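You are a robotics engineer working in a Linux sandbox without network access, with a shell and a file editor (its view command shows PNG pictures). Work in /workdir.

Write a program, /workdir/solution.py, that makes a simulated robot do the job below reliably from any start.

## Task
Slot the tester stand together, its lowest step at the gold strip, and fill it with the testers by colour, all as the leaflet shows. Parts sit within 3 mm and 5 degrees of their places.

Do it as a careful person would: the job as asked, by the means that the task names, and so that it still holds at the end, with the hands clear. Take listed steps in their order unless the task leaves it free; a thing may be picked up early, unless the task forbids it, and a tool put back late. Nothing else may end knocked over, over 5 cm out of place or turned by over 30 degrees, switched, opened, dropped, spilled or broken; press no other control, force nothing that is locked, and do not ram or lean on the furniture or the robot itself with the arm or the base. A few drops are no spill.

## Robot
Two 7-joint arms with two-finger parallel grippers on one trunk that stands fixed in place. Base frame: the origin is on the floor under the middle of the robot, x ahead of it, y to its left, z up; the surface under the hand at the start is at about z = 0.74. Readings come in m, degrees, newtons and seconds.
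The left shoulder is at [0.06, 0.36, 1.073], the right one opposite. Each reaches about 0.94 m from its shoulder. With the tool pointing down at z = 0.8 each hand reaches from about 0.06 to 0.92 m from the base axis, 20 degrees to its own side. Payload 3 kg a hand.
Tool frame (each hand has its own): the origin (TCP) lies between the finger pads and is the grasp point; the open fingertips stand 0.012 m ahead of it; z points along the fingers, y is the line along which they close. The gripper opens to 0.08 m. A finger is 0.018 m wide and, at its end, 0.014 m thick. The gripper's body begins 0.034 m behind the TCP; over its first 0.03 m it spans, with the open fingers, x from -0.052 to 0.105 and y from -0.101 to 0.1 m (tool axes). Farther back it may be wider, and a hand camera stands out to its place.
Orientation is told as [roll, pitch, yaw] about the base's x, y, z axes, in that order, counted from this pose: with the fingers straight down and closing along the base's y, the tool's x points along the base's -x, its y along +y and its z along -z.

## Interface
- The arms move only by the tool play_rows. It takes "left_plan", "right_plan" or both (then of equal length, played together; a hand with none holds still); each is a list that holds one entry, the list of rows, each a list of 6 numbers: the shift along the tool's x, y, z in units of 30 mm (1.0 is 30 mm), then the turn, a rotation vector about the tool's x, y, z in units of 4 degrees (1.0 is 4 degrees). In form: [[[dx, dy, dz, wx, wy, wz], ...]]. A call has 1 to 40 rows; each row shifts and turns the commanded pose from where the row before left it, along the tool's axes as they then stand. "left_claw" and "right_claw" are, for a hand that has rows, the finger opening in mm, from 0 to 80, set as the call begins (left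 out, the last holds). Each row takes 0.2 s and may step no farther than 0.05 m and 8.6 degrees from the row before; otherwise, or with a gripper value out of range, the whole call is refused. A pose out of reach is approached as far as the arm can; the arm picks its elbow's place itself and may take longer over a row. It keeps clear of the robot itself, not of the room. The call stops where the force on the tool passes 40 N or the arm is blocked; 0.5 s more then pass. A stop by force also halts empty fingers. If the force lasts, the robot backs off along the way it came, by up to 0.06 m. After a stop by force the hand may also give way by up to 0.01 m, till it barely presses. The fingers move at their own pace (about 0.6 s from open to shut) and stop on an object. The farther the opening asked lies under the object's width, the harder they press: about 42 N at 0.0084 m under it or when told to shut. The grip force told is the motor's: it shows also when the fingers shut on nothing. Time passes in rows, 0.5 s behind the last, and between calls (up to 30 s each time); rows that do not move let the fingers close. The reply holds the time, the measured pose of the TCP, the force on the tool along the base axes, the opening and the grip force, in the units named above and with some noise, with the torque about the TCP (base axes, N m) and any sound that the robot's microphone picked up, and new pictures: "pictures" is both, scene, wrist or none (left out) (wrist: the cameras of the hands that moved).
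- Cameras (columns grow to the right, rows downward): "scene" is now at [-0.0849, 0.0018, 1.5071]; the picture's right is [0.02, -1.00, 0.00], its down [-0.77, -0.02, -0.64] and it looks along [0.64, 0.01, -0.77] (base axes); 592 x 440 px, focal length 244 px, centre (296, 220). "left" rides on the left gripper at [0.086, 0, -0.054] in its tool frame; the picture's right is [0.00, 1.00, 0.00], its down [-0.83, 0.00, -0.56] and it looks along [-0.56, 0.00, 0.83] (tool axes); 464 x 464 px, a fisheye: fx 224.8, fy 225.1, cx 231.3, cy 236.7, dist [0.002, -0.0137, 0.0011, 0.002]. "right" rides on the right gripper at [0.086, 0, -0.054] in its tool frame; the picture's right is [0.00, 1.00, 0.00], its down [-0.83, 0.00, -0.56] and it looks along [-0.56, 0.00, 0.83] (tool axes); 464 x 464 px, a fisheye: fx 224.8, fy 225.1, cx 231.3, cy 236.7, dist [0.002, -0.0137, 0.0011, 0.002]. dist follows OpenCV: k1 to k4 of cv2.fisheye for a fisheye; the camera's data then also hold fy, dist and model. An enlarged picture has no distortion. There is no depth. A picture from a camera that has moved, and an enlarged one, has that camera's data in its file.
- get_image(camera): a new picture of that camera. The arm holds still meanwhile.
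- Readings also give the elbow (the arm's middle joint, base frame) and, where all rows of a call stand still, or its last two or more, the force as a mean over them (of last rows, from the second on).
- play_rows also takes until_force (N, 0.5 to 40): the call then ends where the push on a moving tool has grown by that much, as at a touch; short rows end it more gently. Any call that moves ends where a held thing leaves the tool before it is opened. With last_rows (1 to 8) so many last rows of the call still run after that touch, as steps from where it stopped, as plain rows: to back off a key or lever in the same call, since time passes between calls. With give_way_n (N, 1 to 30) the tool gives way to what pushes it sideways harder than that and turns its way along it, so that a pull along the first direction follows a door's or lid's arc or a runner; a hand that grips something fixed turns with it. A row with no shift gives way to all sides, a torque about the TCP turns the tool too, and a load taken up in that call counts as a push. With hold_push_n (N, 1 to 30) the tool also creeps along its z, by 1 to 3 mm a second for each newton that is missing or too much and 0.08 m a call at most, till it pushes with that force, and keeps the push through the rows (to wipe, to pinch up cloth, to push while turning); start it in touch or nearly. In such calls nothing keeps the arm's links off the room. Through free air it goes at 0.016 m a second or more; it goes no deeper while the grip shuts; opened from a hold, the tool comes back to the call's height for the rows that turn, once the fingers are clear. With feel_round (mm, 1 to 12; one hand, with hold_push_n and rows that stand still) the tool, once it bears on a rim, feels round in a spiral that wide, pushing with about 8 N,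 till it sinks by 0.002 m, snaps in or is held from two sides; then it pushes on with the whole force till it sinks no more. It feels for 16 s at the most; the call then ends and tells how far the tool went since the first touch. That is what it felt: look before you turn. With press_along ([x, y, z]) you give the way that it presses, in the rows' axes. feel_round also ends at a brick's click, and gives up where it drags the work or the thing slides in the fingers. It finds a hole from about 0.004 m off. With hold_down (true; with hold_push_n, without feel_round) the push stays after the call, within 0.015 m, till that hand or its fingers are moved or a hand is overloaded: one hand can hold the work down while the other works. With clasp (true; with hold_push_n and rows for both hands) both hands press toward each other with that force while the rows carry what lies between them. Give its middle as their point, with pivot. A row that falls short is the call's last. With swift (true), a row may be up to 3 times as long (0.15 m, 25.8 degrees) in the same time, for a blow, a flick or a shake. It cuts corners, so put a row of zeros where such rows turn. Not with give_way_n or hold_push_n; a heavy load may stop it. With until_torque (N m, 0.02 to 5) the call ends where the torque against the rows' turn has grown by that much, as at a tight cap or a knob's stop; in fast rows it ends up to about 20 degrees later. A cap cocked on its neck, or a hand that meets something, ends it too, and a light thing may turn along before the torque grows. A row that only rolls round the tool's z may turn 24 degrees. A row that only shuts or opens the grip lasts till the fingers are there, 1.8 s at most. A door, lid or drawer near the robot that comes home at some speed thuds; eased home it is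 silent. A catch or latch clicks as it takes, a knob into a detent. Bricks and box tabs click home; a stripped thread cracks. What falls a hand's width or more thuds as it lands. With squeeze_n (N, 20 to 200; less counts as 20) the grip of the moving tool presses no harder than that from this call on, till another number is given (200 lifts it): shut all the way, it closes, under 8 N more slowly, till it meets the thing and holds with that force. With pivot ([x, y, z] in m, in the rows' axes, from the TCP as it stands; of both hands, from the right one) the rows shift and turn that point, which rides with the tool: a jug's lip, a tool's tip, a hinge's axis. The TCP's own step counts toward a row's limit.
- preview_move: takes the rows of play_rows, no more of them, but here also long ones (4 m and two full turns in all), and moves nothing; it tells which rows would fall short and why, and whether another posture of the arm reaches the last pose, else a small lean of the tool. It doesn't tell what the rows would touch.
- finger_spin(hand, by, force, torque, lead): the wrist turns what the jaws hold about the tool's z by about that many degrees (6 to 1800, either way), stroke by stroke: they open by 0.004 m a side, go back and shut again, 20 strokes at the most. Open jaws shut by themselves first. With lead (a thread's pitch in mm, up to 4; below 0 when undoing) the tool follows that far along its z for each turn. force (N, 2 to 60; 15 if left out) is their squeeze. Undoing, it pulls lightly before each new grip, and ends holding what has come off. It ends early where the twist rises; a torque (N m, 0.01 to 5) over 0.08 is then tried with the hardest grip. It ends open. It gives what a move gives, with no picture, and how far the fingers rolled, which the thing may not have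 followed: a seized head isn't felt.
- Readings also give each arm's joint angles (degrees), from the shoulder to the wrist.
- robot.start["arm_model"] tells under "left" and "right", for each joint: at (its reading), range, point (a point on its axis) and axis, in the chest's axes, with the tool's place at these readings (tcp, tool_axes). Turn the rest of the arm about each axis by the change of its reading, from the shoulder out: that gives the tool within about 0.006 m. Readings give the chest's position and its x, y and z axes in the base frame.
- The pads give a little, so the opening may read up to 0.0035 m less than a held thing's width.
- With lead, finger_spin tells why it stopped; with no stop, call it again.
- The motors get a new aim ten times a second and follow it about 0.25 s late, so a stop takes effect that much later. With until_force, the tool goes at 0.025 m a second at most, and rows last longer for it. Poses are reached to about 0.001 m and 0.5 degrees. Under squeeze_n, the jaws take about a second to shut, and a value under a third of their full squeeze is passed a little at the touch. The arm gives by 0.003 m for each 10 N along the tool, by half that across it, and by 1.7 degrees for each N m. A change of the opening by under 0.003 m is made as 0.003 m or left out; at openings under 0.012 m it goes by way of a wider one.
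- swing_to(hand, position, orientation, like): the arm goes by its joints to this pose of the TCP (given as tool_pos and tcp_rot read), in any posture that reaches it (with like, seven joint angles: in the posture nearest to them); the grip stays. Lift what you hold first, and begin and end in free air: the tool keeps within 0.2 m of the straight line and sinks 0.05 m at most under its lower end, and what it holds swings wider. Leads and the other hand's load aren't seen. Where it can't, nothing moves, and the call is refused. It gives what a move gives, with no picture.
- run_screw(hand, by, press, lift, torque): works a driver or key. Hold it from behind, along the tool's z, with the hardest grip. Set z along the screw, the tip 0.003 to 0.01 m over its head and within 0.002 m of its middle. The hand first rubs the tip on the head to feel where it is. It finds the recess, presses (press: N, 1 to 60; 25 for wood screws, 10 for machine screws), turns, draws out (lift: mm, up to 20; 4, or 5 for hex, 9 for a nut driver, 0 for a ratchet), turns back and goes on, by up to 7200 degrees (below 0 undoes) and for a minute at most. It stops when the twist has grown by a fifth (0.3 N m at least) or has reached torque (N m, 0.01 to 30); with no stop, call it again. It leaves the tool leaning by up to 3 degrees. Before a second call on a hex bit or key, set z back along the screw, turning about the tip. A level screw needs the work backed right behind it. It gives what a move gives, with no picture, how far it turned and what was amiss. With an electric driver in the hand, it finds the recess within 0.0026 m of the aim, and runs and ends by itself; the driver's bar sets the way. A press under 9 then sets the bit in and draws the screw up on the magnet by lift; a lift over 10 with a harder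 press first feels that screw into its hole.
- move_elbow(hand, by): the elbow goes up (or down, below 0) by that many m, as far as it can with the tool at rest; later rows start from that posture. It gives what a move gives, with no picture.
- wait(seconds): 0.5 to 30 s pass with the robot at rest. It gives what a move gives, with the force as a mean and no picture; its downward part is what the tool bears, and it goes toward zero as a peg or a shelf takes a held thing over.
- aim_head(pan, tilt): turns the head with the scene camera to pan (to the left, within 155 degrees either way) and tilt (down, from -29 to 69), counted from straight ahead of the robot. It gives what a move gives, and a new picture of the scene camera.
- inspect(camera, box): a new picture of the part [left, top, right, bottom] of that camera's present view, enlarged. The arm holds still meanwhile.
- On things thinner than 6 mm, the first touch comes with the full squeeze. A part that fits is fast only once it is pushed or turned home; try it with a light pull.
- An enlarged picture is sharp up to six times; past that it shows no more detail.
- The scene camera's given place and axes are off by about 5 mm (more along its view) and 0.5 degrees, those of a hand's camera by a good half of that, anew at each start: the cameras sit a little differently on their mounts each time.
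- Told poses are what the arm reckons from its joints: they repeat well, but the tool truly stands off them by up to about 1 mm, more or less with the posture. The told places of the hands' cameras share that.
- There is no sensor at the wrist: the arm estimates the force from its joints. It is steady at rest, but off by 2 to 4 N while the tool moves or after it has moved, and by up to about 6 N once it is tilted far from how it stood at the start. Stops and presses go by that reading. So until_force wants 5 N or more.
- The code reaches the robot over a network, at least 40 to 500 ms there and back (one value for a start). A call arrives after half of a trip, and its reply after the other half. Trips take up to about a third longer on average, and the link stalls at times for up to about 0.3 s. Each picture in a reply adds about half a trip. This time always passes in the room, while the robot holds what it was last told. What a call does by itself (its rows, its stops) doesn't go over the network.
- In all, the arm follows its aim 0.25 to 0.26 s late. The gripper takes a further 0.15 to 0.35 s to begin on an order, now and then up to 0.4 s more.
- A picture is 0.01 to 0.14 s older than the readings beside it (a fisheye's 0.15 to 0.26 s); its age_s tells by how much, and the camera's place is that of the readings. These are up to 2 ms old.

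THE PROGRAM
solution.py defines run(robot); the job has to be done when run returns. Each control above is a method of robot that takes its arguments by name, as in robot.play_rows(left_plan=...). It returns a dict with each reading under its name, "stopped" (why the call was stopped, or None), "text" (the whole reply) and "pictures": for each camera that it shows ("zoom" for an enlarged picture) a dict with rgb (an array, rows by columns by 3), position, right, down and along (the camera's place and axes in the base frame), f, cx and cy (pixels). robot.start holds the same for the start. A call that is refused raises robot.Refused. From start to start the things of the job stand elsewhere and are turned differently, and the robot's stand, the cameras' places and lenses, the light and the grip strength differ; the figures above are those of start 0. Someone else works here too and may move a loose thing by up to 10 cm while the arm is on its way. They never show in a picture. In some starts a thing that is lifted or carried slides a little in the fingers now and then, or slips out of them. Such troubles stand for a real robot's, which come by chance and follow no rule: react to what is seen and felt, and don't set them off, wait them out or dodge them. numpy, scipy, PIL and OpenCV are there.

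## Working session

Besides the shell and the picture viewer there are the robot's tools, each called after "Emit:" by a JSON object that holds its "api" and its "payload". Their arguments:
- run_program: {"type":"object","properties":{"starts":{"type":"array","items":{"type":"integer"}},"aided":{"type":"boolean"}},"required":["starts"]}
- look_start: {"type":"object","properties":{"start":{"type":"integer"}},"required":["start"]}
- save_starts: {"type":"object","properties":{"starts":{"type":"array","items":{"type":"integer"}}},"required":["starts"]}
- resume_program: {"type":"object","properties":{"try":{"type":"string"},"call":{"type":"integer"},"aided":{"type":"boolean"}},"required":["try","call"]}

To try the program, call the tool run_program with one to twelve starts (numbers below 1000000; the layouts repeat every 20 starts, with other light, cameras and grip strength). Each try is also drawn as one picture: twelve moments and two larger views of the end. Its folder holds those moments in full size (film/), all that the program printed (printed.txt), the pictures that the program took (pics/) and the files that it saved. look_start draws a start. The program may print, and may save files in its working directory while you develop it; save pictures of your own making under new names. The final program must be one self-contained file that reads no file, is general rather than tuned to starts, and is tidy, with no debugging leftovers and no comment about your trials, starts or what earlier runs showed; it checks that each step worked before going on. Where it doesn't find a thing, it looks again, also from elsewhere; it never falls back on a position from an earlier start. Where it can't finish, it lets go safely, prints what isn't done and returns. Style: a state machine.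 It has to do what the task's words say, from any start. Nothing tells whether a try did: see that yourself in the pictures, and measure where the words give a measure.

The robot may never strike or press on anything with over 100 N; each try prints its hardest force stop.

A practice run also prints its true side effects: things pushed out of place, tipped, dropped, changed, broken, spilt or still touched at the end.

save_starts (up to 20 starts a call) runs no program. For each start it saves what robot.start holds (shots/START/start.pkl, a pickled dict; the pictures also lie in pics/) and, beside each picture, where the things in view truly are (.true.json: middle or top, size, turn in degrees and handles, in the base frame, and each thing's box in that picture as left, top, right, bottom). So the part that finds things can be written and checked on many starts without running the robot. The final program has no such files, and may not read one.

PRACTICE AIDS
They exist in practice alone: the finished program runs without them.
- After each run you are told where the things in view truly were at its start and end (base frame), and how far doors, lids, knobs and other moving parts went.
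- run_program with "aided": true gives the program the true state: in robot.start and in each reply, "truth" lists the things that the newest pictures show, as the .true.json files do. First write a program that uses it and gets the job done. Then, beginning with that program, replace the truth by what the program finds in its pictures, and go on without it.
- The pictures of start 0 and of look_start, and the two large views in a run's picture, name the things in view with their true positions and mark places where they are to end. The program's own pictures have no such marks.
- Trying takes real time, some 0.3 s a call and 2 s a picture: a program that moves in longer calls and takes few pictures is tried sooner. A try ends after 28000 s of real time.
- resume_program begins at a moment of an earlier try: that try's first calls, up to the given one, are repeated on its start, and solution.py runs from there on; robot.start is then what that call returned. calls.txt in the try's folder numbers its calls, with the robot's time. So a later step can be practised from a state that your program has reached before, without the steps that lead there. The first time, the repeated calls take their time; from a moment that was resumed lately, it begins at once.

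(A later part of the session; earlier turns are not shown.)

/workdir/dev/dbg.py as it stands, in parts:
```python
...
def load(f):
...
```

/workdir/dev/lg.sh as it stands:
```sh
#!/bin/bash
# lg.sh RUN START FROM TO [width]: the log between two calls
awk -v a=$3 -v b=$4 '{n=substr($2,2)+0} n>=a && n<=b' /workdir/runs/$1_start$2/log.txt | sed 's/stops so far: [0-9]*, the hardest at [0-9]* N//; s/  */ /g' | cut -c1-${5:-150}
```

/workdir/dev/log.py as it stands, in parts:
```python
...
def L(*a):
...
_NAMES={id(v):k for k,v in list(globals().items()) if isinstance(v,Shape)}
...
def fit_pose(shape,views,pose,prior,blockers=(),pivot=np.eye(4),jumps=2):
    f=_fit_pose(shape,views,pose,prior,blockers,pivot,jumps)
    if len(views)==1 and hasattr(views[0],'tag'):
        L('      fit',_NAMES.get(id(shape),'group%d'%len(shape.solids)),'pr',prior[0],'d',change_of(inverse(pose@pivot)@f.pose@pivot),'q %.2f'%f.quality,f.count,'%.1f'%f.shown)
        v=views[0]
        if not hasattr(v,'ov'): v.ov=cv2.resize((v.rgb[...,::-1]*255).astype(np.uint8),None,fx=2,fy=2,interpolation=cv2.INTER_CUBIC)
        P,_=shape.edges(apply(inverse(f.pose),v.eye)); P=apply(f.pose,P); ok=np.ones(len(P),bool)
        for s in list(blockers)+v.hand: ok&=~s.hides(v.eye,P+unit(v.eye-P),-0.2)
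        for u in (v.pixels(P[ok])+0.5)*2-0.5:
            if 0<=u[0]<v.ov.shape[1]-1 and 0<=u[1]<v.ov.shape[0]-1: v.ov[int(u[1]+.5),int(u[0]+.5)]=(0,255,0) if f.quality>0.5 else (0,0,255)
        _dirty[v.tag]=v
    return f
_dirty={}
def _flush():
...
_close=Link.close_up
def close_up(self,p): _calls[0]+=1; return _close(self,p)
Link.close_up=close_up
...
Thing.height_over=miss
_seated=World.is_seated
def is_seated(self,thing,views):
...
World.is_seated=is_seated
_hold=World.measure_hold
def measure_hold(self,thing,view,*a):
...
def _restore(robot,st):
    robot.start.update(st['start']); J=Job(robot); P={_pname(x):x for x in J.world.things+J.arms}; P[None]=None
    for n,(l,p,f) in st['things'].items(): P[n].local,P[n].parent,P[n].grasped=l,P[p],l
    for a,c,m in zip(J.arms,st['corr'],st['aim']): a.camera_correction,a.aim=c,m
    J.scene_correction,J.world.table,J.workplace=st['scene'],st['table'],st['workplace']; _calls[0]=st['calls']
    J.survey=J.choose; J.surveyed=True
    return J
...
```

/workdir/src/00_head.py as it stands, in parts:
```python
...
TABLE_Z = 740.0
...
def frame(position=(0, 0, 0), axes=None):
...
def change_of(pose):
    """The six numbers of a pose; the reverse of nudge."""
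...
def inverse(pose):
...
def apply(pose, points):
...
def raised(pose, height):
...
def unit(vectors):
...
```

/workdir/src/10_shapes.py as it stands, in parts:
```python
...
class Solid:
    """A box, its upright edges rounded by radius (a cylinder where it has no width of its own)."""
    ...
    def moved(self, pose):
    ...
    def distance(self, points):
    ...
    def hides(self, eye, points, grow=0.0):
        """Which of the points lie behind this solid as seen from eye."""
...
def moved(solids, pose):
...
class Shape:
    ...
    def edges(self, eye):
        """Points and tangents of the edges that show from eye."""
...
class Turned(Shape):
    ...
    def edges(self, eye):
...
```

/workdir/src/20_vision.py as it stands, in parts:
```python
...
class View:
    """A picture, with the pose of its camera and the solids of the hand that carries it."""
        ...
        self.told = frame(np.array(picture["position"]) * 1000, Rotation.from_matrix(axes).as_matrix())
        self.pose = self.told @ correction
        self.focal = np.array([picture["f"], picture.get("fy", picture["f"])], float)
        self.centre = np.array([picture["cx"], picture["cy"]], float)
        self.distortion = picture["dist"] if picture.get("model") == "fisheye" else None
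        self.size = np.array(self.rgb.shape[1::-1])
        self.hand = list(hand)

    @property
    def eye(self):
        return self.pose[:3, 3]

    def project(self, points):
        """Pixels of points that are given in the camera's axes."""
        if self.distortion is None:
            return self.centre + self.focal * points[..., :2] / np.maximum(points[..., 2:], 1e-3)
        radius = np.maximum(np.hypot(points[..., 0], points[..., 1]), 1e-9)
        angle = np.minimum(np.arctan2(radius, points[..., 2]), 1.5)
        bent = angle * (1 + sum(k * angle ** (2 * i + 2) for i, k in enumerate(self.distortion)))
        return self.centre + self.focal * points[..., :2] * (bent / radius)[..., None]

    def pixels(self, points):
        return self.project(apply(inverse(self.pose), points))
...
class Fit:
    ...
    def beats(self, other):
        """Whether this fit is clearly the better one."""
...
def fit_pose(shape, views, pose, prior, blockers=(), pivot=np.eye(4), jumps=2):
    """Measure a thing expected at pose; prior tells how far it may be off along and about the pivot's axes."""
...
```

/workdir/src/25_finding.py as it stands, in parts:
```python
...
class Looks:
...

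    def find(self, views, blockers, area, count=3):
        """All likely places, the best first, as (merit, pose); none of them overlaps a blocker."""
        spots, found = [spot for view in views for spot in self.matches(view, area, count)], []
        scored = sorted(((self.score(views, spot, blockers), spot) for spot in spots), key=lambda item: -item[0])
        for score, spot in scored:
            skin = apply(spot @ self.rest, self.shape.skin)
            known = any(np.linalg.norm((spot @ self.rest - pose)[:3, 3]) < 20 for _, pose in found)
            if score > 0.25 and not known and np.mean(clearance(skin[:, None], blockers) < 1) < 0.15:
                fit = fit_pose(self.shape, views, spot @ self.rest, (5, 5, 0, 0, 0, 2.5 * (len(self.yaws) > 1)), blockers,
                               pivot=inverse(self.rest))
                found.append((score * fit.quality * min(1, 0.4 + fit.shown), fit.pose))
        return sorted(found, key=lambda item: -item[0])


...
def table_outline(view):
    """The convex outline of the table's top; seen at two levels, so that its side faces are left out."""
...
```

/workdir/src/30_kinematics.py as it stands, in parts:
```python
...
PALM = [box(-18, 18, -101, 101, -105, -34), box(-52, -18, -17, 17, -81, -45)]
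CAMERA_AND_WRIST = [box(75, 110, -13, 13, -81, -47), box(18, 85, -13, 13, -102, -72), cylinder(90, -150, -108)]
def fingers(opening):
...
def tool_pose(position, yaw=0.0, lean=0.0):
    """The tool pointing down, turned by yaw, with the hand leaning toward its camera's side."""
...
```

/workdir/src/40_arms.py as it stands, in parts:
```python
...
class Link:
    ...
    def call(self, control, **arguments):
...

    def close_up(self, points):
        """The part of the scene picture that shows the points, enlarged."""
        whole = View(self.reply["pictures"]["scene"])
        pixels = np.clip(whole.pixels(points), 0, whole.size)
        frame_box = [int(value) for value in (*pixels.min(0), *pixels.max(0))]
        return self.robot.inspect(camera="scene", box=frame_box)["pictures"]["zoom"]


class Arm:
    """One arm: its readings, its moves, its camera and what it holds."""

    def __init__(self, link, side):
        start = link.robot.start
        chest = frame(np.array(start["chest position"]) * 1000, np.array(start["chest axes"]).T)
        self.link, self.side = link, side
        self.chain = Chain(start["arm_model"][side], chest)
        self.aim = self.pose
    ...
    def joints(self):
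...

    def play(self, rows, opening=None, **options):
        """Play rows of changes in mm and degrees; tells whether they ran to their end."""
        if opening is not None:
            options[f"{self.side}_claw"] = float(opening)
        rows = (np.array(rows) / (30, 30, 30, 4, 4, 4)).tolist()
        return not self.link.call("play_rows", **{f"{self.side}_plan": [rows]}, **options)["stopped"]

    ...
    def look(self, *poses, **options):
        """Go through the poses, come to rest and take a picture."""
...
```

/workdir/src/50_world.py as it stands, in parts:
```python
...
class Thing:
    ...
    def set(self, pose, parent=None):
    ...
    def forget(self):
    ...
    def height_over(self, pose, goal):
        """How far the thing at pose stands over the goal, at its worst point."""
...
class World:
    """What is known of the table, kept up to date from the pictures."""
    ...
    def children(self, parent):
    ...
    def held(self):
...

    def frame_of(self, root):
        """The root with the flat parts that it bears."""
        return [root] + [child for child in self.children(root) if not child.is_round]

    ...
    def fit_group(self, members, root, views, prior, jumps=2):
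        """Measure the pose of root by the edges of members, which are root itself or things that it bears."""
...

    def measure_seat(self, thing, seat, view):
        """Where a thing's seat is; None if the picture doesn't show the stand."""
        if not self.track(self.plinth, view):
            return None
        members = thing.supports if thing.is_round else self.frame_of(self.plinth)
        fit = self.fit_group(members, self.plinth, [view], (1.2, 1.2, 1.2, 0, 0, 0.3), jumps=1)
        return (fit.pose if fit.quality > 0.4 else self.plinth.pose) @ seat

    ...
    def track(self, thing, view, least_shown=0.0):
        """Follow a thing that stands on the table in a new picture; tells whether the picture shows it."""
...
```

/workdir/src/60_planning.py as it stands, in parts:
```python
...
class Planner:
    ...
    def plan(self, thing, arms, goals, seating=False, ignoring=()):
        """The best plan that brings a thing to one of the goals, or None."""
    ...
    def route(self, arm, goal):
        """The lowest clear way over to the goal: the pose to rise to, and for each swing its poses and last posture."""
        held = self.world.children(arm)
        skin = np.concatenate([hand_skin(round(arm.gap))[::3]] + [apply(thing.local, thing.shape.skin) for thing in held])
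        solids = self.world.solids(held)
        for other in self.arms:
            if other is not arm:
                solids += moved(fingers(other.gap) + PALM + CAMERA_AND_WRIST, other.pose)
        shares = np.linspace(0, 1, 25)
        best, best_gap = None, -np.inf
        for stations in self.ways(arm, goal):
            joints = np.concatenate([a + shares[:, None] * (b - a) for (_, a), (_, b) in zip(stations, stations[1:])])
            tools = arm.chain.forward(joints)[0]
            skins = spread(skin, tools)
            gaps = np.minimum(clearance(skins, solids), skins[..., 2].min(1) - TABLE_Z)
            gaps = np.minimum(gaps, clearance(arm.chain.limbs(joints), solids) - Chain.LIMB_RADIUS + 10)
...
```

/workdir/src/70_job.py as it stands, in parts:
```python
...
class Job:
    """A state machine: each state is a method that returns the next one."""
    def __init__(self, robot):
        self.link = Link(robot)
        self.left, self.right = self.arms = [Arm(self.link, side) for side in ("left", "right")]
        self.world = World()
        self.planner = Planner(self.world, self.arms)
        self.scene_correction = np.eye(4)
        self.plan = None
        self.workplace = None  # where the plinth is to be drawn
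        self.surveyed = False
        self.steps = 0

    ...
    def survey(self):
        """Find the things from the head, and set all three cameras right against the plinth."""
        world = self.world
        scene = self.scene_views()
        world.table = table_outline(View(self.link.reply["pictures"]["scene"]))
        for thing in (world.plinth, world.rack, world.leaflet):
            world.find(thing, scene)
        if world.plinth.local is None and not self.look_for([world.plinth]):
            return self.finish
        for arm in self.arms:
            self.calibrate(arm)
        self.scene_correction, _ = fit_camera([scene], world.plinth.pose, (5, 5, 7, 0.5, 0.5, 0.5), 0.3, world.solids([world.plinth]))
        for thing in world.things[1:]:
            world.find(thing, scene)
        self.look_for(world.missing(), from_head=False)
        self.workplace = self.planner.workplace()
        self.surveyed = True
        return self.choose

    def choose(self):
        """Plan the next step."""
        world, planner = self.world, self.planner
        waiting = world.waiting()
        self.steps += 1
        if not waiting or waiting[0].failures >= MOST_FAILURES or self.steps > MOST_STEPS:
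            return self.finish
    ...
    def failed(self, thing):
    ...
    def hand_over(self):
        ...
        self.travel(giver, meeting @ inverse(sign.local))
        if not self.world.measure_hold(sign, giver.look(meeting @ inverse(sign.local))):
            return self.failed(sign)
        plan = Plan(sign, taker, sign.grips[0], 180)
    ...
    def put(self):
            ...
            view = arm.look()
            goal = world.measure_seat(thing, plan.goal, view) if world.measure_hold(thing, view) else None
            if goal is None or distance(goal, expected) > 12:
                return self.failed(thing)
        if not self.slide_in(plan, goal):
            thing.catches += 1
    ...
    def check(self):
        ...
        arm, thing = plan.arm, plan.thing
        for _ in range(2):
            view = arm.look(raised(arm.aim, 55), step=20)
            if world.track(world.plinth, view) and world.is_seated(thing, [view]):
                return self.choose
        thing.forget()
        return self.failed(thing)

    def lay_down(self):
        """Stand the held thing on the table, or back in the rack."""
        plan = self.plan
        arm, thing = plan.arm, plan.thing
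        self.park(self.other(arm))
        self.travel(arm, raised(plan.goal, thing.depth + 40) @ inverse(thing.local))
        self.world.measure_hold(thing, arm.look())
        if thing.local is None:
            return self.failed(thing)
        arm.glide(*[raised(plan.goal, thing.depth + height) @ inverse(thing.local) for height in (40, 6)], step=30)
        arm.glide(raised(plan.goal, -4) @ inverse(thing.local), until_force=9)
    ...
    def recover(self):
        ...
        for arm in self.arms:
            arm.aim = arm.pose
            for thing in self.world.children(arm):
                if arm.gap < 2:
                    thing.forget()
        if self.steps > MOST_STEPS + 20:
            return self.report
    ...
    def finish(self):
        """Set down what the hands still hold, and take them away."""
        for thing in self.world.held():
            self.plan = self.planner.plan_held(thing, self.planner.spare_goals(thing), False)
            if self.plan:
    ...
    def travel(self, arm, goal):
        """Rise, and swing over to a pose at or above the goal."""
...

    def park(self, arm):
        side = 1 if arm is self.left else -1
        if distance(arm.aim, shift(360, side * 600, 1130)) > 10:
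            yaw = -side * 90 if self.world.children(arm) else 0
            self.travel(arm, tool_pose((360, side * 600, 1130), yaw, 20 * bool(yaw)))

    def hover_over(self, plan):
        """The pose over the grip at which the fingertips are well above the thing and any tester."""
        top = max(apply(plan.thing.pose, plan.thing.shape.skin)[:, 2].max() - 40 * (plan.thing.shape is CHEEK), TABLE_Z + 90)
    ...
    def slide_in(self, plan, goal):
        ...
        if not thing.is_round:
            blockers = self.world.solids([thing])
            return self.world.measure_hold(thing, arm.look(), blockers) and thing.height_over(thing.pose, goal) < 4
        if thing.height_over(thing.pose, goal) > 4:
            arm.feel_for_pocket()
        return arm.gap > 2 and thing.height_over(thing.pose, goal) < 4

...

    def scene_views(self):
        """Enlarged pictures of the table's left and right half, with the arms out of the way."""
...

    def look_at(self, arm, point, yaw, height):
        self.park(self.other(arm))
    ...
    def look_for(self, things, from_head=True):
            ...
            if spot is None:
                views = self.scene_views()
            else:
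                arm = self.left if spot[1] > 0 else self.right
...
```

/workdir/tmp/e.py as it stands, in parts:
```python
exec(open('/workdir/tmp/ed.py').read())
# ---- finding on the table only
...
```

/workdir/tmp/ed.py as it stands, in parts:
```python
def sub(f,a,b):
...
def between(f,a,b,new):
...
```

```bash
cd /workdir; cat tmp/ed.py; cat dev/resume.sh; cat tmp/st.py; cat tmp/crop.py | head -30; ls runs/019_start109 | tr '\n' ' ' | cut -c1-1500; dev/lg.sh 019 109 195 240 170
```

```text
def sub(f,a,b):
    f='/workdir/'+f; s=open(f).read(); assert s.count(a)>=1,(f,a); open(f,'w').write(s.replace(a,b))
def between(f,a,b,new):
    f='/workdir/'+f; s=open(f).read(); i=s.index(a); j=s.index(b,i) if b else len(s); open(f,'w').write(s[:i]+new+s[j:])
H,S,V,F,K,A,W,P,J=['src/'+n+'.py' for n in('00_head','10_shapes','20_vision','25_finding','30_kinematics','40_arms','50_world','60_planning','70_job')]
D='dev/log.py'
#!/bin/bash
# usage: resume.sh runs/NNN_startS CALL [extra dev files]  -> builds a solution.py that goes on from that 'choose'
cd /workdir; python3 -c "import sys;print('RESUME=%r'%open('$1/job_%03d.pkl'%$2,'rb').read())" > tmp/resume_state.py; shift; shift; dev/build.sh dev/log.py tmp/resume_state.py "$@"
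# load a Job from a job_###.pkl (offline)
exec(open('/workdir/dev/dbg.py').read())
np.set_printoptions(precision=1,suppress=True,linewidth=200)
class R:
    class Refused(Exception): pass
def set_arm(a,pose,gap=None):
    j=a.chain.solve([pose])[0][0]; ang=Rotation.from_matrix((pose@inverse(DOWN))[:3,:3]).as_euler('xyz',degrees=True)
    a.link.reply=dict(a.link.reply,**{a.side+'_tool_pos':pose[:3,3]/1000,a.side+'_tcp_rot':ang,a.side+'_joint angles':j}); a.aim=pose
    if gap is not None: a.link.reply[a.side+'_finger_gap']=gap/1000
def job_of(d,n):
    st=pickle.load(open(f'/workdir/runs/{d}/job_{n:03d}.pkl','rb')); s=int(d.split('start')[1])%20
    r=R(); r.start=pickle.load(open(f'/workdir/shots/{s}/start.pkl','rb')); r.start.update(st['start']); J=Job(r)
    nm=lambda p:getattr(p,'name',getattr(p,'side',None)); P={nm(x):x for x in J.world.things+J.arms}; P[None]=None
    for k,(l,p,f) in st['things'].items(): P[k].local,P[k].parent,P[k].grasped=l,P[p],l
    for a,c,m in zip(J.arms,st['corr'],st['aim']): a.camera_correction=c; set_arm(a,m)
    J.scene_correction,J.world.table,J.workplace=st['scene'],st['table'],st['workplace']
    return J,P
# rectified close views of held / standing testers
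exec(open('/workdir/dev/dbg.py').read())
def view_of(d,n):
    import os
    S=pickle.load(open(f'{d}/st_{n:03d}.pkl','rb'))
    fs=sorted(f for f in glob.glob(f'{d}/pics/*_left.json')+glob.glob(f'{d}/pics/*_right.json') if not os.path.basename(f).startswith('000'))
    sts=sorted(int(os.path.basename(f)[3:-4]) for f in glob.glob(f'{d}/st_*.pkl'))
    f=fs[len(fs)-len(sts)+sts.index(n)] if len(fs)!=len(sts) else fs[sts.index(n)]; side='left' if 'left' in os.path.basename(f) else 'right'
    tool=S['tools'][side][0]; eye=apply(tool,[86,0,-54]); e=np.linalg.norm(np.array(json.load(open(f))['position'])*1000-eye)
    assert e<2,(e,len(fs),len(sts))
    return View(load(f[:-5]+'.png'),S['corr'][side],moved(fingers(S['tools'][side][1])+PALM,tool)),S,side
def rect(v,pose,k=7):
    e=apply(inverse(pose),v.eye); w=unit(np.array([-e[1],e[0],0]))
    g=grid(np.arange(100,-16,-1/k),np.arange(-24,24,1/k)); P=apply(pose,g[:,1:]*w+g[:,:1]*[0,0,1])
    im=(sample(v.rgb,v.pixels(P).reshape(116*k,48*k,2))[...,::-1]*255).astype(np.uint8).copy()
    return im,lambda p:(lambda r,n:(lambda q:np.c_[(q@w+24)*k,(100-q[:,2])*k])(e+r*(-(e@n)/(r@n))[:,None]))(p-e,np.cross(w,[0,0,1]))
if __name__=='__main__':
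    ims=[]
    for a in sys.argv[1:]:
        d,n,name=a.split(':'); v,S,side=view_of('runs/'+d,int(n)); pose=[p for t,p,_ in S['things'] if t.startswith(name)][0]
        shape=[s for k,s,_,c in LEAFLET_ROWS if name in c][0]
        f=fit_pose(shape,[v],pose,(1.5,1.5,0.01,0,0,0)) if pose[2,3]<742 else fit_pose(shape,[v],pose,(1,1,1,.3,.3,0)); pose=f.pose
        im,to=rect(v,pose); P,_=shape.edges(apply(inverse(pose),v.eye))
        for u in to(P): cv2.circle(im,(int(u[0]),int(u[1])),1,(0,255,0),-1)
        cv2.putText(im,'%.2f'%f.quality,(3,15),0,.5,(0,0,255)); ims.append(im)
    cv2.imwrite('tmp/m.jpg',np.hstack(ims))
calls.txt film film.png job_020.pkl job_033.pkl job_048.pkl job_070.pkl job_084.pkl job_102.pkl job_120.pkl job_127.pkl job_138.pkl job_156.pkl job_168.pkl job_186.pkl job_203.pkl job_220.pkl job_232.pkl job_250.pkl job_267.pkl job_283.pkl job_300.pkl job_317.pkl job_334.pkl job_351.pkl job_368.pkl job_385.pkl job_402.pkl job_419.pkl log.txt ov_007.jpg ov_009.jpg ov_011.jpg ov_016.jpg ov_018.jpg ov_020.jpg ov_022.jpg ov_029.jpg ov_037.jpg ov_044.jpg ov_052.jpg ov_070.jpg ov_075.jpg ov_084.jpg ov_087.jpg ov_094.jpg ov_097.jpg ov_100.jpg ov_102.jpg ov_105.jpg ov_112.jpg ov_115.jpg ov_118.jpg ov_120.jpg ov_123.jpg ov_130.jpg ov_132.jpg ov_141.jpg ov_148.jpg ov_151.jpg ov_154.jpg ov_156.jpg ov_160.jpg ov_162.jpg ov_171.jpg ov_178.jpg ov_181.jpg ov_184.jpg ov_186.jpg ov_188.jpg ov_195.jpg ov_198.jpg ov_201.jpg ov_203.jpg ov_205.jpg ov_212.jpg ov_215.jpg ov_218.jpg ov_220.jpg ov_224.jpg ov_227.jpg ov_230.jpg ov_232.jpg ov_236.jpg ov_243.jpg ov_246.jpg ov_250.jpg ov_253.jpg ov_260.jpg ov_263.jpg ov_267.jpg ov_269.jpg ov_276.jpg ov_279.jpg ov_283.jpg ov_286.jpg ov_293.jpg ov_296.jpg ov_300.jpg ov_303.jpg ov_310.jpg ov_313.jpg ov_317.jpg ov_320.jpg ov_327.jpg ov_330.jpg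 ov_334.jpg ov_337.jpg ov_344.jpg ov_347.jpg ov_351.jpg ov_354.jpg ov_361.jpg ov_364.jpg ov_368.jpg ov_371.jpg ov_378.jpg ov_381.jpg ov_385.jpg ov_388.jpg ov_395.jpg ov_398.jpg ov_402.jpg ov_405.jpg ov_412.jpg ov_415.jpg ov_419.jpg pics printed.txt solution.py st_007.pkl st_009.pkl st_011.pkl st_016.pkl st_018.pkl st_02
371.7 #195 play_ l 2 [717.1 116.4 886.5] [ 0.1 0.1 -89.8] F [-1.6 -2.5 -0.9] gap 25.9 
371.7 #195 LOOK left 195
371.7 #195 fit BOTTLE_SHELF pr 1.2 d [-0.2 -0.1 -1.3 0.1 -0.2 0.2] q 0.93 354
371.7 #195 fit group19 pr 5.0 d [-0.3 -0.2 0. -0. -0. 0. ] q 0.83 751
371.7 #195 fit group19 pr 1.2 d [ 0. -0.1 0.8 -0. -0. -0. ] q 0.84 754
373.3 #196 play_ l 2 [717.1 117.1 880.3] [ 0.2 0.4 -89.4] F [-2.4 -1.3 -0.1] gap 25.9 
374.6 #197 play_ l 1 {'until_force': 9} [717.2 116.9 860.2] [ 0.2 0.4 -89.4] F [-2.1 -2. 0.3] gap 25.9 
375.6 #198 play_ l 2 [717.1 116.9 860.2] [ 0.2 0.4 -89.4] F [-2. -2. 0.3] gap 25.9 
375.6 #198 LOOK left 198
375.6 #198 fit BOTTLE_SHELF pr 1.2 d [-0.1 -0.4 -1.4 0.1 -0.2 0.2] q 0.91 355
375.6 #198 fit group19 pr 5.0 d [ 0.4 -0.1 0. -0. 0. 0. ] q 0.68 740
375.6 #198 fit group19 pr 1.2 d [ 0. -0.1 1.2 -0. -0. -0. ] q 0.82 737
377.1 #199 play_ l 2 [716.9 117.1 852.2] [ 0.1 0.4 -89.4] F [-3.3 -1.4 -0.2] gap 25.9 
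378.5 #200 play_ l 1 {'until_force': 9} [717.7 117.2 834.4] [ 0.2 0.4 -89.4] F [-2.7 0. 5.8] gap 25.9 
379.5 #201 play_ l 2 [717.7 117.2 834.4] [ 0.2 0.4 -89.4] F [-2.8 0. 5.8] gap 25.9 
379.5 #201 LOOK left 201
379.5 #201 fit BOTTLE_SHELF pr 1.2 d [-0.2 -0.4 -1.6 0. -0.4 0.2] q 0.88 355
379.5 #201 SLIDE middle shelf l True end-home [0.9 0.2 0. ] miss 0.3 fails 0
381.3 #202 play_ l 1 {'left_claw': 34.5} [717.7 117.2 834.4] [ 0.2 0.4 -89.4] F [-1.9 -0.5 1.3] gap 34.8 
381.3 #202 STATE check
382.9 #203 play_ l 5 [716.4 117.1 887. ] [ 0.2 0.4 -89.4] F [-2.4 -2.8 -0.2] gap 34.9 
382.9 #203 LOOK left 203
382.9 #203 fit group20 pr 5.0 d [-0.3 0.1 0. -0. -0. 0. ] q 0.79 1180
382.9 #203 fit BOTTLE_SHELF pr 1.5 d [ 0.1 -0.4 1.1 0.2 -0.1 0. ] q 0.92 388
382.9 #203 SEATED middle shelf True h 1.3
382.9 #203 STATE choose
382.9 #203 STATE take top shelf left turn 180 grip [0] seating True
385.6 #204 swing l 0 [630.9 597.3 859.9] [ 0.2 0. -50.4] F [-2.1 -3.6 0.8] gap 34.9 
386.8 #205 play_ l 3 {'left_claw': 35.0} [631.2 596.9 859.8] [ 0.1 0. -50.5] F [-1.7 -3.4 0.2] gap 34.9 
386.8 #205 LOOK left 205
386.8 #205 fit group1 pr 5.0 d [-3.4 0.2 0. -0. -0. 0.3] q 0.97 388
388.4 #206 play_ l 4 [628.2 594.7 792.4] [ 0.1 0.1 -50. ] F [-2.1 -1.6 2. ] gap 34.9 
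390.4 #207 play_ l 1 {'until_force': 10} [628.6 594.4 756.8] [ 0.2 0. -50. ] F [-1.7 -2. 1.3] gap 34.9 
391.6 #208 play_ l 1 {'left_claw': 0.0} [628.5 594.4 756.8] [ 0.2 0. -50. ] F [-2.2 -2.7 2.1] gap 25.9 
392.8 #209 play_ l 3 [629.1 594.3 781.5] [ 0.1 0. -50. ] F [-0.9 -1. -1.9] gap 25.9 
392.8 #209 STATE put top shelf left turn 180 grip [0] seating True
394.6 #210 play_ l 4 [628.5 594.6 955.9] [ 0.1 0.1 -50. ] F [-1.3 -3.4 -1.7] gap 25.9 
396.8 #211 swing l 0 [716.6 57.8 956.1] [ 0.3 -0.1 -89.5] F [-2.1 -0.9 0.6] gap 25.9 
397.8 #212 play_ l 2 [717.5 59.2 955.9] [ 0.3 -0.1 -89.4] F [-2. -1.7 -0.7] gap 25.9 
397.8 #212 LOOK left 212
397.8 #212 fit BOTTLE_SHELF pr 1.2 d [-0.1 -0.5 -1. 0.1 -0.1 0. ] q 0.92 355
397.8 #212 fit group20 pr 5.0 d [ 0.6 -0.1 0. -0. -0. -0. ] q 0.80 1077
397.8 #212 fit group20 pr 1.2 d [-0. -0. 0.5 -0. -0. 0. ] q 0.81 1077
399.6 #213 play_ l 3 [717.4 59.2 912.5] [ 0.4 -0.1 -89.4] F [-1. -2.2 0.5] gap 25.9 
400.9 #214 play_ l 1 {'until_force': 9} [717.4 59.1 892.2] [ 0.3 -0.1 -89.4] F [-1. -0.8 1. ] gap 25.9 
401.9 #215 play_ l 2 [717.4 59.1 892.5] [ 0.3 -0.1 -89.4] F [-1. -0.8 1. ] gap 25.9 
401.9 #215 LOOK left 215
401.9 #215 fit BOTTLE_SHELF pr 1.2 d [ 0.1 0. -1.2 0.1 -0.1 0.1] q 0.93 356
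401.9 #215 fit group20 pr 5.0 d [-0.6 -0.2 0. -0. -0. 0. ] q 0.73 948
401.9 #215 fit group20 pr 1.2 d [ 0.1 -0. 1. 0. -0. -0. ] q 0.78 946
403.5 #216 play_ l 2 [716.7 58.8 884.6] [ 0.3 -0.1 -89.4] F [-1.6 -1.7 0.7] gap 25.9 
404.9 #217 play_ l 1 {'until_force': 9} [717.2 59.2 866.8] [ 0.4 -0.1 -89.4] F [-3.3 -1.1 4. ] gap 25.9 
405.9 #218 play_ l 2 [717.2 59.2 866.8] [ 0.4 -0.1 -89.4] F [-3.4 -1. 4.3] gap 25.9 
405.9 #218 LOOK left 218
405.9 #218 fit BOTTLE_SHELF pr 1.2 d [-0.2 -0.2 -1.5 0.3 -0.1 0.2] q 0.88 354
405.9 #218 SLIDE top shelf l True end-home [ 0.1 -0.1 0.2] miss 0.9 fails 0
408.2 #219 play_ l 1 {'left_claw': 34.5} [717.2 59.2 866.8] [ 0.4 -0.1 -89.5] F [-2.9 -1.9 0.8] gap 34.9 
408.2 #219 STATE check
409.8 #220 play_ l 5 [717.3 59. 919.2] [ 0.4 -0.1 -89.4] F [-1.4 -2.3 -0.1] gap 34.9 
409.8 #220 LOOK left 220
409.8 #220 fit group21 pr 5.0 d [ 0.4 0.6 0. -0. 0. -0. ] q 0.72 1400
409.8 #220 fit BOTTLE_SHELF pr 1.5 d [ 0.2 -0.1 1.2 0.2 -0.1 -0.1] q 0.90 388
409.8 #220 SEATED top shelf True h 1.5
409.8 #220 STATE choose
409.8 #220 STATE put header sign right turn 0 grip [0] seating True
413.3 #221 swing l 0 [ 359.4 600.5 1129.7] [-0.1 -0.2 0. ] F [-1.5 -2.1 0.9] gap 34.9 
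416.3 #222 swing r 0 [ 611.7 -421. 1091.9] [-0.8 0.3 42. ] F [ 1.5 -2.4 1.3] gap 5.9 
419.2 #223 swing r 0 [ 662.9 14.7 1029. ] [ -0.1 -19.8 0.8] F [ 0. -1. 1.5] gap 5.9 
420.2 #224 play_ r 2 [ 662.8 14.5 1029.1] [ -0.1 -19.8 0.8] F [-0.2 -0.8 1.4] gap 5.9 
420.2 #224 LOOK right 224
420.2 #224 fit SIGN pr 1.2 d [1.1 0.5 0.1 0.2 0.3 0.2] q 0.72 53
420.2 #224 fit SIGN pr 5 d [ 0.1 0.3 1.9 0.1 0.3 -0. ] q 0.65 75
420.2 #224 fit SIGN pr 5 d [-3.5 -0.4 -0.8 -0.2 0.8 0.1] q 0.64 111
420.2 #224 fit SIGN pr 10 d [ 3.3 -0. 13.4 -0.1 1.5 0.2] q 0.69 83
420.2 #224 fit group21 pr 5.0 d [ 0.3 -0.6 -0. -0. 0. -0.4] q 0.71 1171
420.2 #224 fit group21 pr 1.2 d [ 0.1 0. 0. -0. 0. 0. ] q 0.72 1170
421.8 #225 play_ r 2 [ 662.8 15. 1023.3] [ -0.1 -20.2 0.8] F [2.7 2.1 3.7] gap 5.8 
423.2 #226 play_ r 1 {'until_force': 9} [ 662.6 15. 1004.3] [ -0.1 -20.2 0.8] F [1. 2.3 2.3] gap 5.8 
424.2 #227 play_ r 2 [ 662.6 15. 1003.9] [ -0.1 -20.2 0.8] F [1. 2.5 2.4] gap 5.8 
424.2 #227 LOOK right 227
424.2 #227 fit SIGN pr 1.2 d [0.8 0.4 0.2 0.2 0.2 0.1] q 0.60 56
424.2 #227 fit SIGN pr 5 d [-1. 0.2 -0.5 0. 0.5 -0. ] q 0.52 70
424.2 #227 fit SIGN pr 5 d [-4. -0.2 -2.7 -0.1 0.4 -0.1] q 0.63 89
424.2 #227 fit SIGN pr 10 d [ 1.9 0.6 6.2 0.3 -1.3 -0.3] q 0.78 79
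424.2 #227 SLID header sign [ 3.9 0.6 11.8 0.3 -1.3 -0.3]
424.2 #227 fit group21 pr 5.0 d [-0. 0. -0. -0. -0. -0.] q 0.72 1206
424.2 #227 fit group21 pr 1.2 d [-0.2 -0.1 -0.3 -0. -0. 0. ] q 0.72 1208
425.8 #228 play_ r 2 [ 661.4 14.9 1007.4] [ -0.1 -18.7 -0.1] F [0.6 1. 1.2] gap 5.8 
428.2 #229 play_ r 1 {'until_force': 9} [661.1 15.4 964.1] [ -0.1 -19.2 0.1] F [-0.5 0.8 5.1] gap 5.9 
429.2 #230 play_ r 2 [661.2 15.3 964.1] [ -0.1 -19.2 0.1] F [-0.3 1. 5.9] gap 5.9 
429.2 #230 LOOK right 230
429.2 #230 fit SIGN pr 1.2 d [-0.4 -0.2 -0.4 -0.1 -0.2 0. ] q 0.61 84
429.2 #230 fit SIGN pr 5 d [-1.5 -0.2 -3.5 -0. -0.7 0. ] q 0.73 94
429.2 #230 fit SIGN pr 5 d [ 2.7 -0. -2.5 0.1 -0.2 0.7] q 0.38 71
429.2 #230 fit SIGN pr 10 d [ 6.8 0.7 4.2 0.8 -3.1 0.2] q 0.30 102
429.2 #230 SLID header sign [ 0.5 -0.2 2.1 -0. -0.7 0. ]
429.2 #230 SLIDE header sign r True end-home [-0.3 0.5 -1.5] miss 0.2 fails 0
430.7 #231 play_ r 1 {'right_claw': 14.0} [661.2 15.1 963.2] [ -0.1 -18.7 0.1] F [ 1.1 -0.6 5.3] gap 13.9 
430.7 #231 STATE check
432.3 #232 play_ r 5 [ 661.4 15.1 1017.9] [ -0.1 -18.7 0.1] F [-0.2 0.4 3.9] gap 13.9 
432.3 #232 LOOK right 232
432.3 #232 fit group22 pr 5.0 d [ 0.1 0. -0. -0. 0. -0.1] q 0.69 1313
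432.3 #232 fit SIGN pr 1.5 d [-0.9 0. 3.2 0.5 0.6 -0.2] q 0.96 168
432.3 #232 SEATED header sign True h 4.6
432.3 #232 STATE choose
432.3 #232 STATE take pink spray left turn 240 grip [1] seating True
435.0 #233 swing r 0 [ 615.2 -401.4 1107.2] [-5.9 -7.5 -0.8] F [ 1.7 -0.4 3.8] gap 13.9 
437.0 #234 swing r 0 [ 359.5 -599.9 1130.3] [ 0. -0.2 -0.2] F [1.8 2.2 2.8] gap 13.9 
440.5 #235 swing l 0 [426.6 386. 860.2] [ -0.1 -27.8 -120.1] F [-0.5 -1.4 1.2] gap 34.9 
442.2 #236 play_ l 3 {'left_claw': 31.5} [426.6 386.2 860.2] [ -0.1 -27.8 -120.1] F [-0.6 -1.3 1.2] gap 31.9 
442.2 #236 LOOK left 236
442.2 #236 fit SPRAY pr 5.0 d [-1.3 -2.9 0. 0. -0. 0. ] q 0.68 162
442.2 #236 fit SPRAY pr 5.0 d [-1.1 -0.3 -0. 0. 0. 0. ] q 0.69 164
442.2 #236 fit SPRAY pr 5.0 d [-1.6 -5.1 0. 0. 0. 0. ] q 0.65 142
442.2 #236 fit DROPPER pr 5.0 d [ 1.6 -4.3 -0. -0. -0. 0. ] q 0.50 139
443.6 #237 play_ l 2 [425.6 383.3 846. ] [ -0.1 -27.8 -120.1] F [-0.3 -1. 2.6] gap 31.9 
445.6 #238 play_ l 1 {'until_force': 10} [424.8 383.5 809.5] [ -0.1 -27.9 -120.1] F [-0.8 -0.2 0.6] gap 31.9 
446.8 #239 play_ l 1 {'left_claw': 0.0} [425. 383.6 811.2] [ 0. -27.8 -120.1] F [-1.7 -1.8 5.5] gap 18.4 
448.0 #240 play_ l 3 [424.9 383.4 834.8] [ -0.2 -27.9 -120.1] F [-0.5 -0.8 1.7] gap 17.5 
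448.0 #240 STATE put pink spray left turn 240 grip [1] seating True
```

```bash
cd /workdir; ls runs/019_start109/pics | head -12; for f in $(ls runs/019_start109/pics/*zoom*.json | head -2) $(ls runs/019_start109/pics/*scene*.json | tail -1); do echo $f; cat $f | tr -d ' \n'; echo; done; for f in runs/00[0-9]_*/pics/*zoom*.json; do python3 - "$f" <<'E'
import json,sys
j=json.load(open(sys.argv[1]))
if j['position'][2]<1.4: print(sys.argv[1], j)
E
done 2>/dev/null | head -2
```

```text
000_left.json
000_left.png
000_right.json
000_right.png
000_scene.json
000_scene.png
003_scene.json
003_scene.png
004_zoom.json
004_zoom.png
005_zoom.json
005_zoom.png
runs/019_start109/pics/004_zoom.json
{"position":[-0.0848,0.0001,1.5073],"right":[0.0017,-1.0,0.0],"down":[-0.7667,-0.0013,-0.642],"along":[0.642,0.0011,-0.7667],"f":617.6,"cx":521.6,"cy":222.8,"age_s":0.038}
runs/019_start109/pics/005_zoom.json
{"position":[-0.0848,0.0001,1.5073],"right":[0.0017,-1.0,0.0],"down":[-0.7667,-0.0013,-0.642],"along":[0.642,0.0011,-0.7667],"f":613.7,"cx":73.2,"cy":221.4,"age_s":0.019}
runs/019_start109/pics/003_scene.json
{"position":[-0.0848,0.0001,1.5073],"right":[0.0017,-1.0,0.0],"down":[-0.7667,-0.0013,-0.642],"along":[0.642,0.0011,-0.7667],"f":221.8,"cx":296.0,"cy":220.0,"age_s":0.021}
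runs/003_start0/pics/005_zoom.json {'position': [0.5293, 0.3232, 1.1392], 'right': [-0.0004, 1.0, -0.0013], 'down': [0.8276, 0.001, 0.5613], 'along': [0.5613, -0.0009, -0.8276], 'f': 260.4, 'cx': 247.2, 'cy': 113.9, 'age_s': 0.211}
runs/003_start0/pics/006_zoom.json {'position': [0.5293, 0.3232, 1.1392], 'right': [-0.0004, 1.0, -0.0013], 'down': [0.8276, 0.0011, 0.5613], 'along': [0.5613, -0.0009, -0.8276], 'f': 764.1, 'cx': 468.3, 'cy': 199.1, 'age_s': 0.241}
```

```bash
cd /workdir; cp -r src tmp/src_before_side; cat > tmp/e1.py <<'E'
exec(open('/workdir/tmp/ed.py').read())
between(A,'    def close_up(self, points):','class Arm:','''    def close_up(self, camera, whole, points, hand=()):
        """The part of a camera's whole view that shows the points, enlarged."""
        pixels = np.clip(whole.pixels(points), 0, whole.size)
        reply = self.robot.inspect(camera=camera, box=[int(value) for value in (*pixels.min(0), *pixels.max(0))])
        return View(reply["pictures"]["zoom"], inverse(whole.told) @ whole.pose, hand)


''')
sub(A,'''    def play(self, rows''','''    @property
    def solids(self):
        """The hand and the forearm."""
        limbs = [Solid(frame(middle), np.full(3, 50.0)) for middle in self.chain.limbs(self.joints[None])[0]]
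        return moved(fingers(self.gap) + PALM + CAMERA_AND_WRIST, self.pose) + limbs

    def play(self, rows''')
sub(P,'solids += moved(fingers(other.gap) + PALM + CAMERA_AND_WRIST, other.pose)','solids += other.solids')
between(W,'    def measure_seat(','    def find(','''    def align(self, view):
        """Set a far camera right against the stand, for one picture."""
        fit = self.fit_group(self.frame_of(self.plinth), self.plinth, [view], (3, 3, 3, 0.1, 0.1, 0.2))
        if fit.quality > 0.5:
            view.pose = self.plinth.pose @ inverse(fit.pose) @ view.pose
        return view

    def measure_seat(self, thing, seat, view):
        """Where a thing's seat is, judged by the parts that take it."""
        members = thing.supports if thing.is_round else self.frame_of(self.plinth)
        fit = self.fit_group(members, self.plinth, [view], (1.2, 1.2, 1.2, 0, 0, 0.3), jumps=1)
        return (fit.pose if fit.quality > 0.4 else self.plinth.pose) @ seat

    def measure_hold(self, thing, views):
        """Measure how a thing sits in the fingers; tells whether the pictures show it there."""
        arm, blockers, best = thing.parent, self.solids([thing]), None
        if arm.is_empty:
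            return False
        start, pivot = arm.pose @ thing.grasped, inverse(thing.grasped)
        for drop, slide, twist in ((0, 1.2, 0.5), (6, 5, 2), (18, 5, 2), (6, 10, 14)):
            fit = fit_pose(thing.shape, views, raised(start, -drop), (slide, 1, slide, 0.5, twist, 0.5), blockers, pivot)
            if best is None or fit.beats(best):
                thing.set(fit.pose, arm)
                thing.grasped, best = thing.local if best else thing.grasped, fit
            if best.quality > 0.85:
                break
        return best.quality > 0.3

    def measure_seated(self, thing, views):
        """Measure a thing that should be in its seat, but may be perched on it."""
        blockers, half = self.solids([thing]), thing.depth / 2
        fit = fit_pose(thing.shape, views, thing.pose, (1.5, 1.5, 3, 1, 1, 1), blockers)
        if fit.quality < 0.85:
            perched = fit_pose(thing.shape, views, raised(thing.pose, half), (3, 3, half, 2, 3, 1), blockers, jumps=3)
            fit = perched if perched.beats(fit) else fit
        return fit

''')
sub(A,'''    @property
    def solids(self):''','''    @property
    def is_empty(self):
        """Whether the fingers have shut on nothing."""
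        return self.gap < 2

    @property
    def solids(self):''')
# job
sub(J,'''        scene = self.scene_views()
        world.table = table_outline(View(self.link.reply["pictures"]["scene"]))
''','''        whole, *scene = self.scene_views()
        world.table = table_outline(whole)
''')
sub(J,'''        world, planner = self.world, self.planner
        waiting = world.waiting()
''','''        world, planner = self.world, self.planner
        world.note_losses()
        waiting = world.waiting()
''')
sub(W,'''    def frame_of(self, root):''','''    def note_losses(self):
        for thing in self.held():
            if thing.parent.is_empty:
                thing.forget()

    def frame_of(self, root):''')
sub(J,'''        if not self.world.measure_hold(sign, giver.look(meeting @ inverse(sign.local))):
''','''        if not self.world.measure_hold(sign, self.with_side_view(giver.look(meeting @ inverse(sign.local)), giver, sign)):
''')
sub(J,'''            goal = world.measure_seat(thing, plan.goal, view) if world.measure_hold(thing, view) else None
            if goal is None or distance(goal, expected) > 12:
                return self.failed(thing)
''','''            if not world.track(world.plinth, view) or not world.measure_hold(thing, self.with_side_view(view, arm, thing)):
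                return self.failed(thing)
            goal = world.measure_seat(thing, plan.goal, view)
            if distance(goal, expected) > 12:
                return self.failed(thing)
''')
between(J,'''        for _ in range(2):
            view = arm.look(raised(arm.aim, 55), step=20)''','    def lay_down','''        for _ in range(2):
            view = arm.look(raised(arm.aim, 55), step=20)
            world.track(world.plinth, view)
            fit = world.measure_seated(thing, self.with_side_view(view, arm, thing))
            if fit.quality > 0.45 and thing.height_over(fit.pose, thing.pose) < 5.5:
                return self.choose
        if fit.quality > 0.45:
            thing.set(fit.pose)
        else:
            thing.forget()
        return self.failed(thing)

''')
sub(J,'''        self.world.measure_hold(thing, arm.look())
        if thing.local is None:
            return self.failed(thing)
''','''        self.world.measure_hold(thing, [arm.look()])
        if arm.is_empty:
            return self.failed(thing)
''')
sub(J,'''            arm.aim = arm.pose
            for thing in self.world.children(arm):
                if arm.gap < 2:
                    thing.forget()
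''','''            arm.aim = arm.pose
''')
sub(J,'''        """Set down what the hands still hold, and take them away."""
''','''        """Set down what the hands still hold, and take them away."""
        self.world.note_losses()
''')
between(J,'    def park(self, arm):','    def hover_over','''    def park(self, arm):
        """Take a hand to its own side, from where its camera overlooks the table."""
        side = 1 if arm is self.left else -1
        pose = tool_pose((360, side * 600, 1130), -side * 72, 28)
        if distance(arm.aim, pose) > 10:
            self.travel(arm, pose)

''')
sub(J,'''            blockers = self.world.solids([thing])
            return self.world.measure_hold(thing, arm.look(), blockers) and thing.height_over(thing.pose, goal) < 4
''','''            views = self.with_side_view(arm.look(), arm, thing)
            return self.world.measure_hold(thing, views) and thing.height_over(thing.pose, goal) < 4
''')
sub(J,'return arm.gap > 2 and thing','return not arm.is_empty and thing')
between(J,'    def scene_views(self):','    def look_at(','''    def head_view(self):
        return View(self.link.call("aim_head", pan=0, tilt=50)["pictures"]["scene"], self.scene_correction)

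    def scene_views(self):
        """The head's whole view, and the table's left and right half enlarged, with the arms out of the way."""
        for arm in self.arms:
            self.park(arm)
        whole = self.head_view()
        halves = [np.array([(200, y, TABLE_Z) for y in ys] + [(950, y, 900) for y in ys]) for ys in ((-20, 580), (-580, 20))]
        return [whole] + [self.link.close_up("scene", whole, half) for half in halves]

    def with_side_view(self, view, arm, thing):
        """An upright board is edge-on to the hand that works it: add a view from the head or the other hand."""
        if thing not in self.world.racked:
            return [view]
        other, pose = self.other(arm), thing.pose
        eyes = {"scene": self.head_eye, other.side: other.pose[:3, 3]}
        camera = max(eyes, key=lambda name: abs(unit(eyes[name] - pose[:3, 3]) @ pose[:3, 1]))
        whole = self.head_view() if camera == "scene" else other.look()
        points = np.concatenate([apply(shown.pose, 1.1 * shown.shape.skin) for shown in (thing, self.world.plinth)])
        side = self.link.close_up(camera, whole, points, arm.solids + other.solids * (camera == "scene") + whole.hand)
        return [view, self.world.align(side)]

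''')
sub(J,'views = self.scene_views()\n','views = self.scene_views()[1:]\n')
sub(J,'''        self.scene_correction = np.eye(4)
''','''        self.head_eye = View(robot.start["pictures"]["scene"]).eye
        self.scene_correction = np.eye(4)
''')
# dev log
sub(D,'''def close_up(self,p): _calls[0]+=1; return _close(self,p)''','''def close_up(self,camera,*a):
    _calls[0]+=1; v=_close(self,camera,*a)
    if len(a)>2: v.tag=_calls[0]; L('   SIDE',camera,v.tag,'f %.0f'%v.focal[0])
    return v''')
between(D,"    if len(views)==1 and hasattr(views[0],'tag'):","_dirty={}","""    if hasattr(views[0],'tag'):
      L('      fit',_NAMES.get(id(shape),'group%d'%len(shape.solids)),'pr',prior[0],'d',change_of(inverse(pose@pivot)@f.pose@pivot),'q %.2f'%f.quality,f.count,'%.1f'%f.shown)
      for v in views:
        if not hasattr(v,'ov'): v.ov=cv2.resize((v.rgb[...,::-1]*255).astype(np.uint8),None,fx=2,fy=2,interpolation=cv2.INTER_CUBIC)
        P,_=shape.edges(apply(inverse(f.pose),v.eye)); P=apply(f.pose,P); ok=np.ones(len(P),bool)
        for s in list(blockers)+v.hand: ok&=~s.hides(v.eye,P+unit(v.eye-P),-0.2)
        for u in (v.pixels(P[ok])+0.5)*2-0.5:
            if 0<=u[0]<v.ov.shape[1]-1 and 0<=u[1]<v.ov.shape[0]-1: v.ov[int(u[1]+.5),int(u[0]+.5)]=(0,255,0) if f.quality>0.5 else (0,0,255)
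        _dirty[v.tag]=v
    return f
""")
between(D,"_seated=World.is_seated","_hold=World","""_seated=World.measure_seated
def measure_seated(self,thing,views):
    r=_seated(self,thing,views); L('   SEATED',thing.name,'q %.2f'%r.quality,'h %.1f'%_tmiss(thing,r.pose,thing.pose)); return r
World.measure_seated=measure_seated
""")
sub(D,"robot.start.update(st['start']); J=Job(robot)","robot.start.update(st['start']); robot.start['pictures']=robot.aim_head(pan=0,tilt=50)['pictures']; st['table']=st['table'].reshape(-1,2); J=Job(robot)")
E
python3 tmp/e1.py; dev/resume.sh runs/019_start109 220; grep -n "side_view" src/70_job.py; cat dev/sum.sh
```

```text
1884 solution.py
173:        if not self.world.measure_hold(sign, self.with_side_view(giver.look(meeting @ inverse(sign.local)), giver, sign)):
202:            if not world.track(world.plinth, view) or not world.measure_hold(thing, self.with_side_view(view, arm, thing)):
222:            fit = world.measure_seated(thing, self.with_side_view(view, arm, thing))
323:            views = self.with_side_view(arm.look(), arm, thing)
342:    def with_side_view(self, view, arm, thing):
#!/bin/bash
# summary of the logs of run NNN
for d in /workdir/runs/$1_*; do echo "== $(basename $d) $(tail -1 $d/log.txt | cut -c1-12)"; grep -E "${2:-SLIDE.*False|SLID |SEATED.*False|HOLD|STOP the force on the tool passed|left the|STATE (failed|recover|search|draw|set_aside)|REFUSED|Traceback|Error|False *(near)?$|heard|sound|thud}" $d/log.txt | cut -c1-${3:-170} | head -${4:-25}; done
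```

```bash
cd /workdir; python3 - <<'E'
exec(open('/workdir/tmp/ed.py').read())
sub(J,'''        side = self.link.close_up(camera, whole, points, arm.solids + other.solids * (camera == "scene") + whole.hand)
        return [view, self.world.align(side)]''','''        return [view, self.world.align(self.link.close_up(camera, whole, points, arm.solids + whole.hand))]''')
E
cat > dev/parts_only.py <<'E'
_waiting=World.waiting
def waiting(self):
    w=_waiting(self)
    return w if (w and not w[0].is_round) else []
World.waiting=waiting
E
dev/resume.sh runs/019_start109 220 dev/parts_only.py; sed -i 's/SEATED.\*False/SEATED.*(q 0.[0-4]|h ([4-9]|[0-9][0-9]))/' dev/sum.sh
```

```text
1888 solution.py
```

Emit:
{"api": "resume_program", "payload": {"try": "019_start109", "call": 220}}

```text
start 109: the program ran to its end; ended at 508 s after 72 calls; force stops 0; side effects: none; picture: runs/020_start109/film.png
truly, at the start (base frame, m): stand plinth middle [0.808, 0.091, 0.753], turned -180.0 degrees; stepped cheek middle [0.716, -0.075, 0.82], turned 4.0 degrees; stepped cheek middle [0.72, -0.125, 0.82], turned 4.0 degrees; cross brace middle [0.724, -0.175, 0.766], turned 4.0 degrees; header sign middle [0.727, -0.225, 0.801], turned 4.0 degrees; tester pot middle [0.516, 0.09, 0.76], turned -132.0 degrees; tester pot middle [0.487, 0.006, 0.76], turned 178.0 degrees; tester pot middle [0.443, -0.285, 0.76], turned -24.0 degrees; pot shelf middle [0.695, 0.413, 0.746], turned -179.0 degrees; tester dropper middle [0.483, 0.214, 0.784], turned -97.0 degrees; tester dropper middle [0.499, -0.166, 0.784], turned -85.0 degrees; tester dropper middle [0.603, 0.026, 0.784], turned 42.0 degrees; tester dropper middle [0.429, -0.185, 0.784], turned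 -3.0 degrees; bottle shelf middle [0.697, 0.323, 0.746], turned 2.0 degrees; tester spray middle [0.425, 0.384, 0.784], turned -59.0 degrees; tester spray middle [0.438, -0.101, 0.784], turned 62.0 degrees
truly, at the end (base frame, m): stand plinth middle [0.717, 0.107, 0.753], turned -180.0 degrees; stepped cheek middle [0.825, 0.103, 0.826], turned -90.0 degrees; stepped cheek middle [0.609, 0.101, 0.826], turned -90.0 degrees; cross brace middle [0.717, 0.097, 0.797], turned 1.0 degrees; header sign middle [0.718, 0.016, 0.92], turned 0.0 degrees; tester pot middle [0.516, 0.09, 0.76], turned -132.0 degrees; tester pot middle [0.487, 0.006, 0.76], turned 178.0 degrees; tester pot middle [0.443, -0.285, 0.76], turned -24.0 degrees; pot shelf middle [0.716, 0.175, 0.792], turned -180.0 degrees; tester dropper middle [0.483, 0.214, 0.784], turned -97.0 degrees; tester dropper middle [0.499, -0.166, 0.784], turned -85.0 degrees; tester dropper middle [0.42, 0.124, 0.784], turned -108.0 degrees; tester dropper middle [0.429, -0.185, 0.784], turned -3.0 degrees; bottle shelf middle [0.717, 0.117, 0.824], turned 1.0 degrees; tester spray middle [0.425, 0.384, 0.784], turned -59.0 degrees; tester spray middle [0.438, -0.101, 0.784], turned 62.0 degrees
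Not done: pink spray, purple spray, teal spray, black spray, brown dropper, red dropper, orange dropper, blue dropper, white pot, yellow pot, green pot
```

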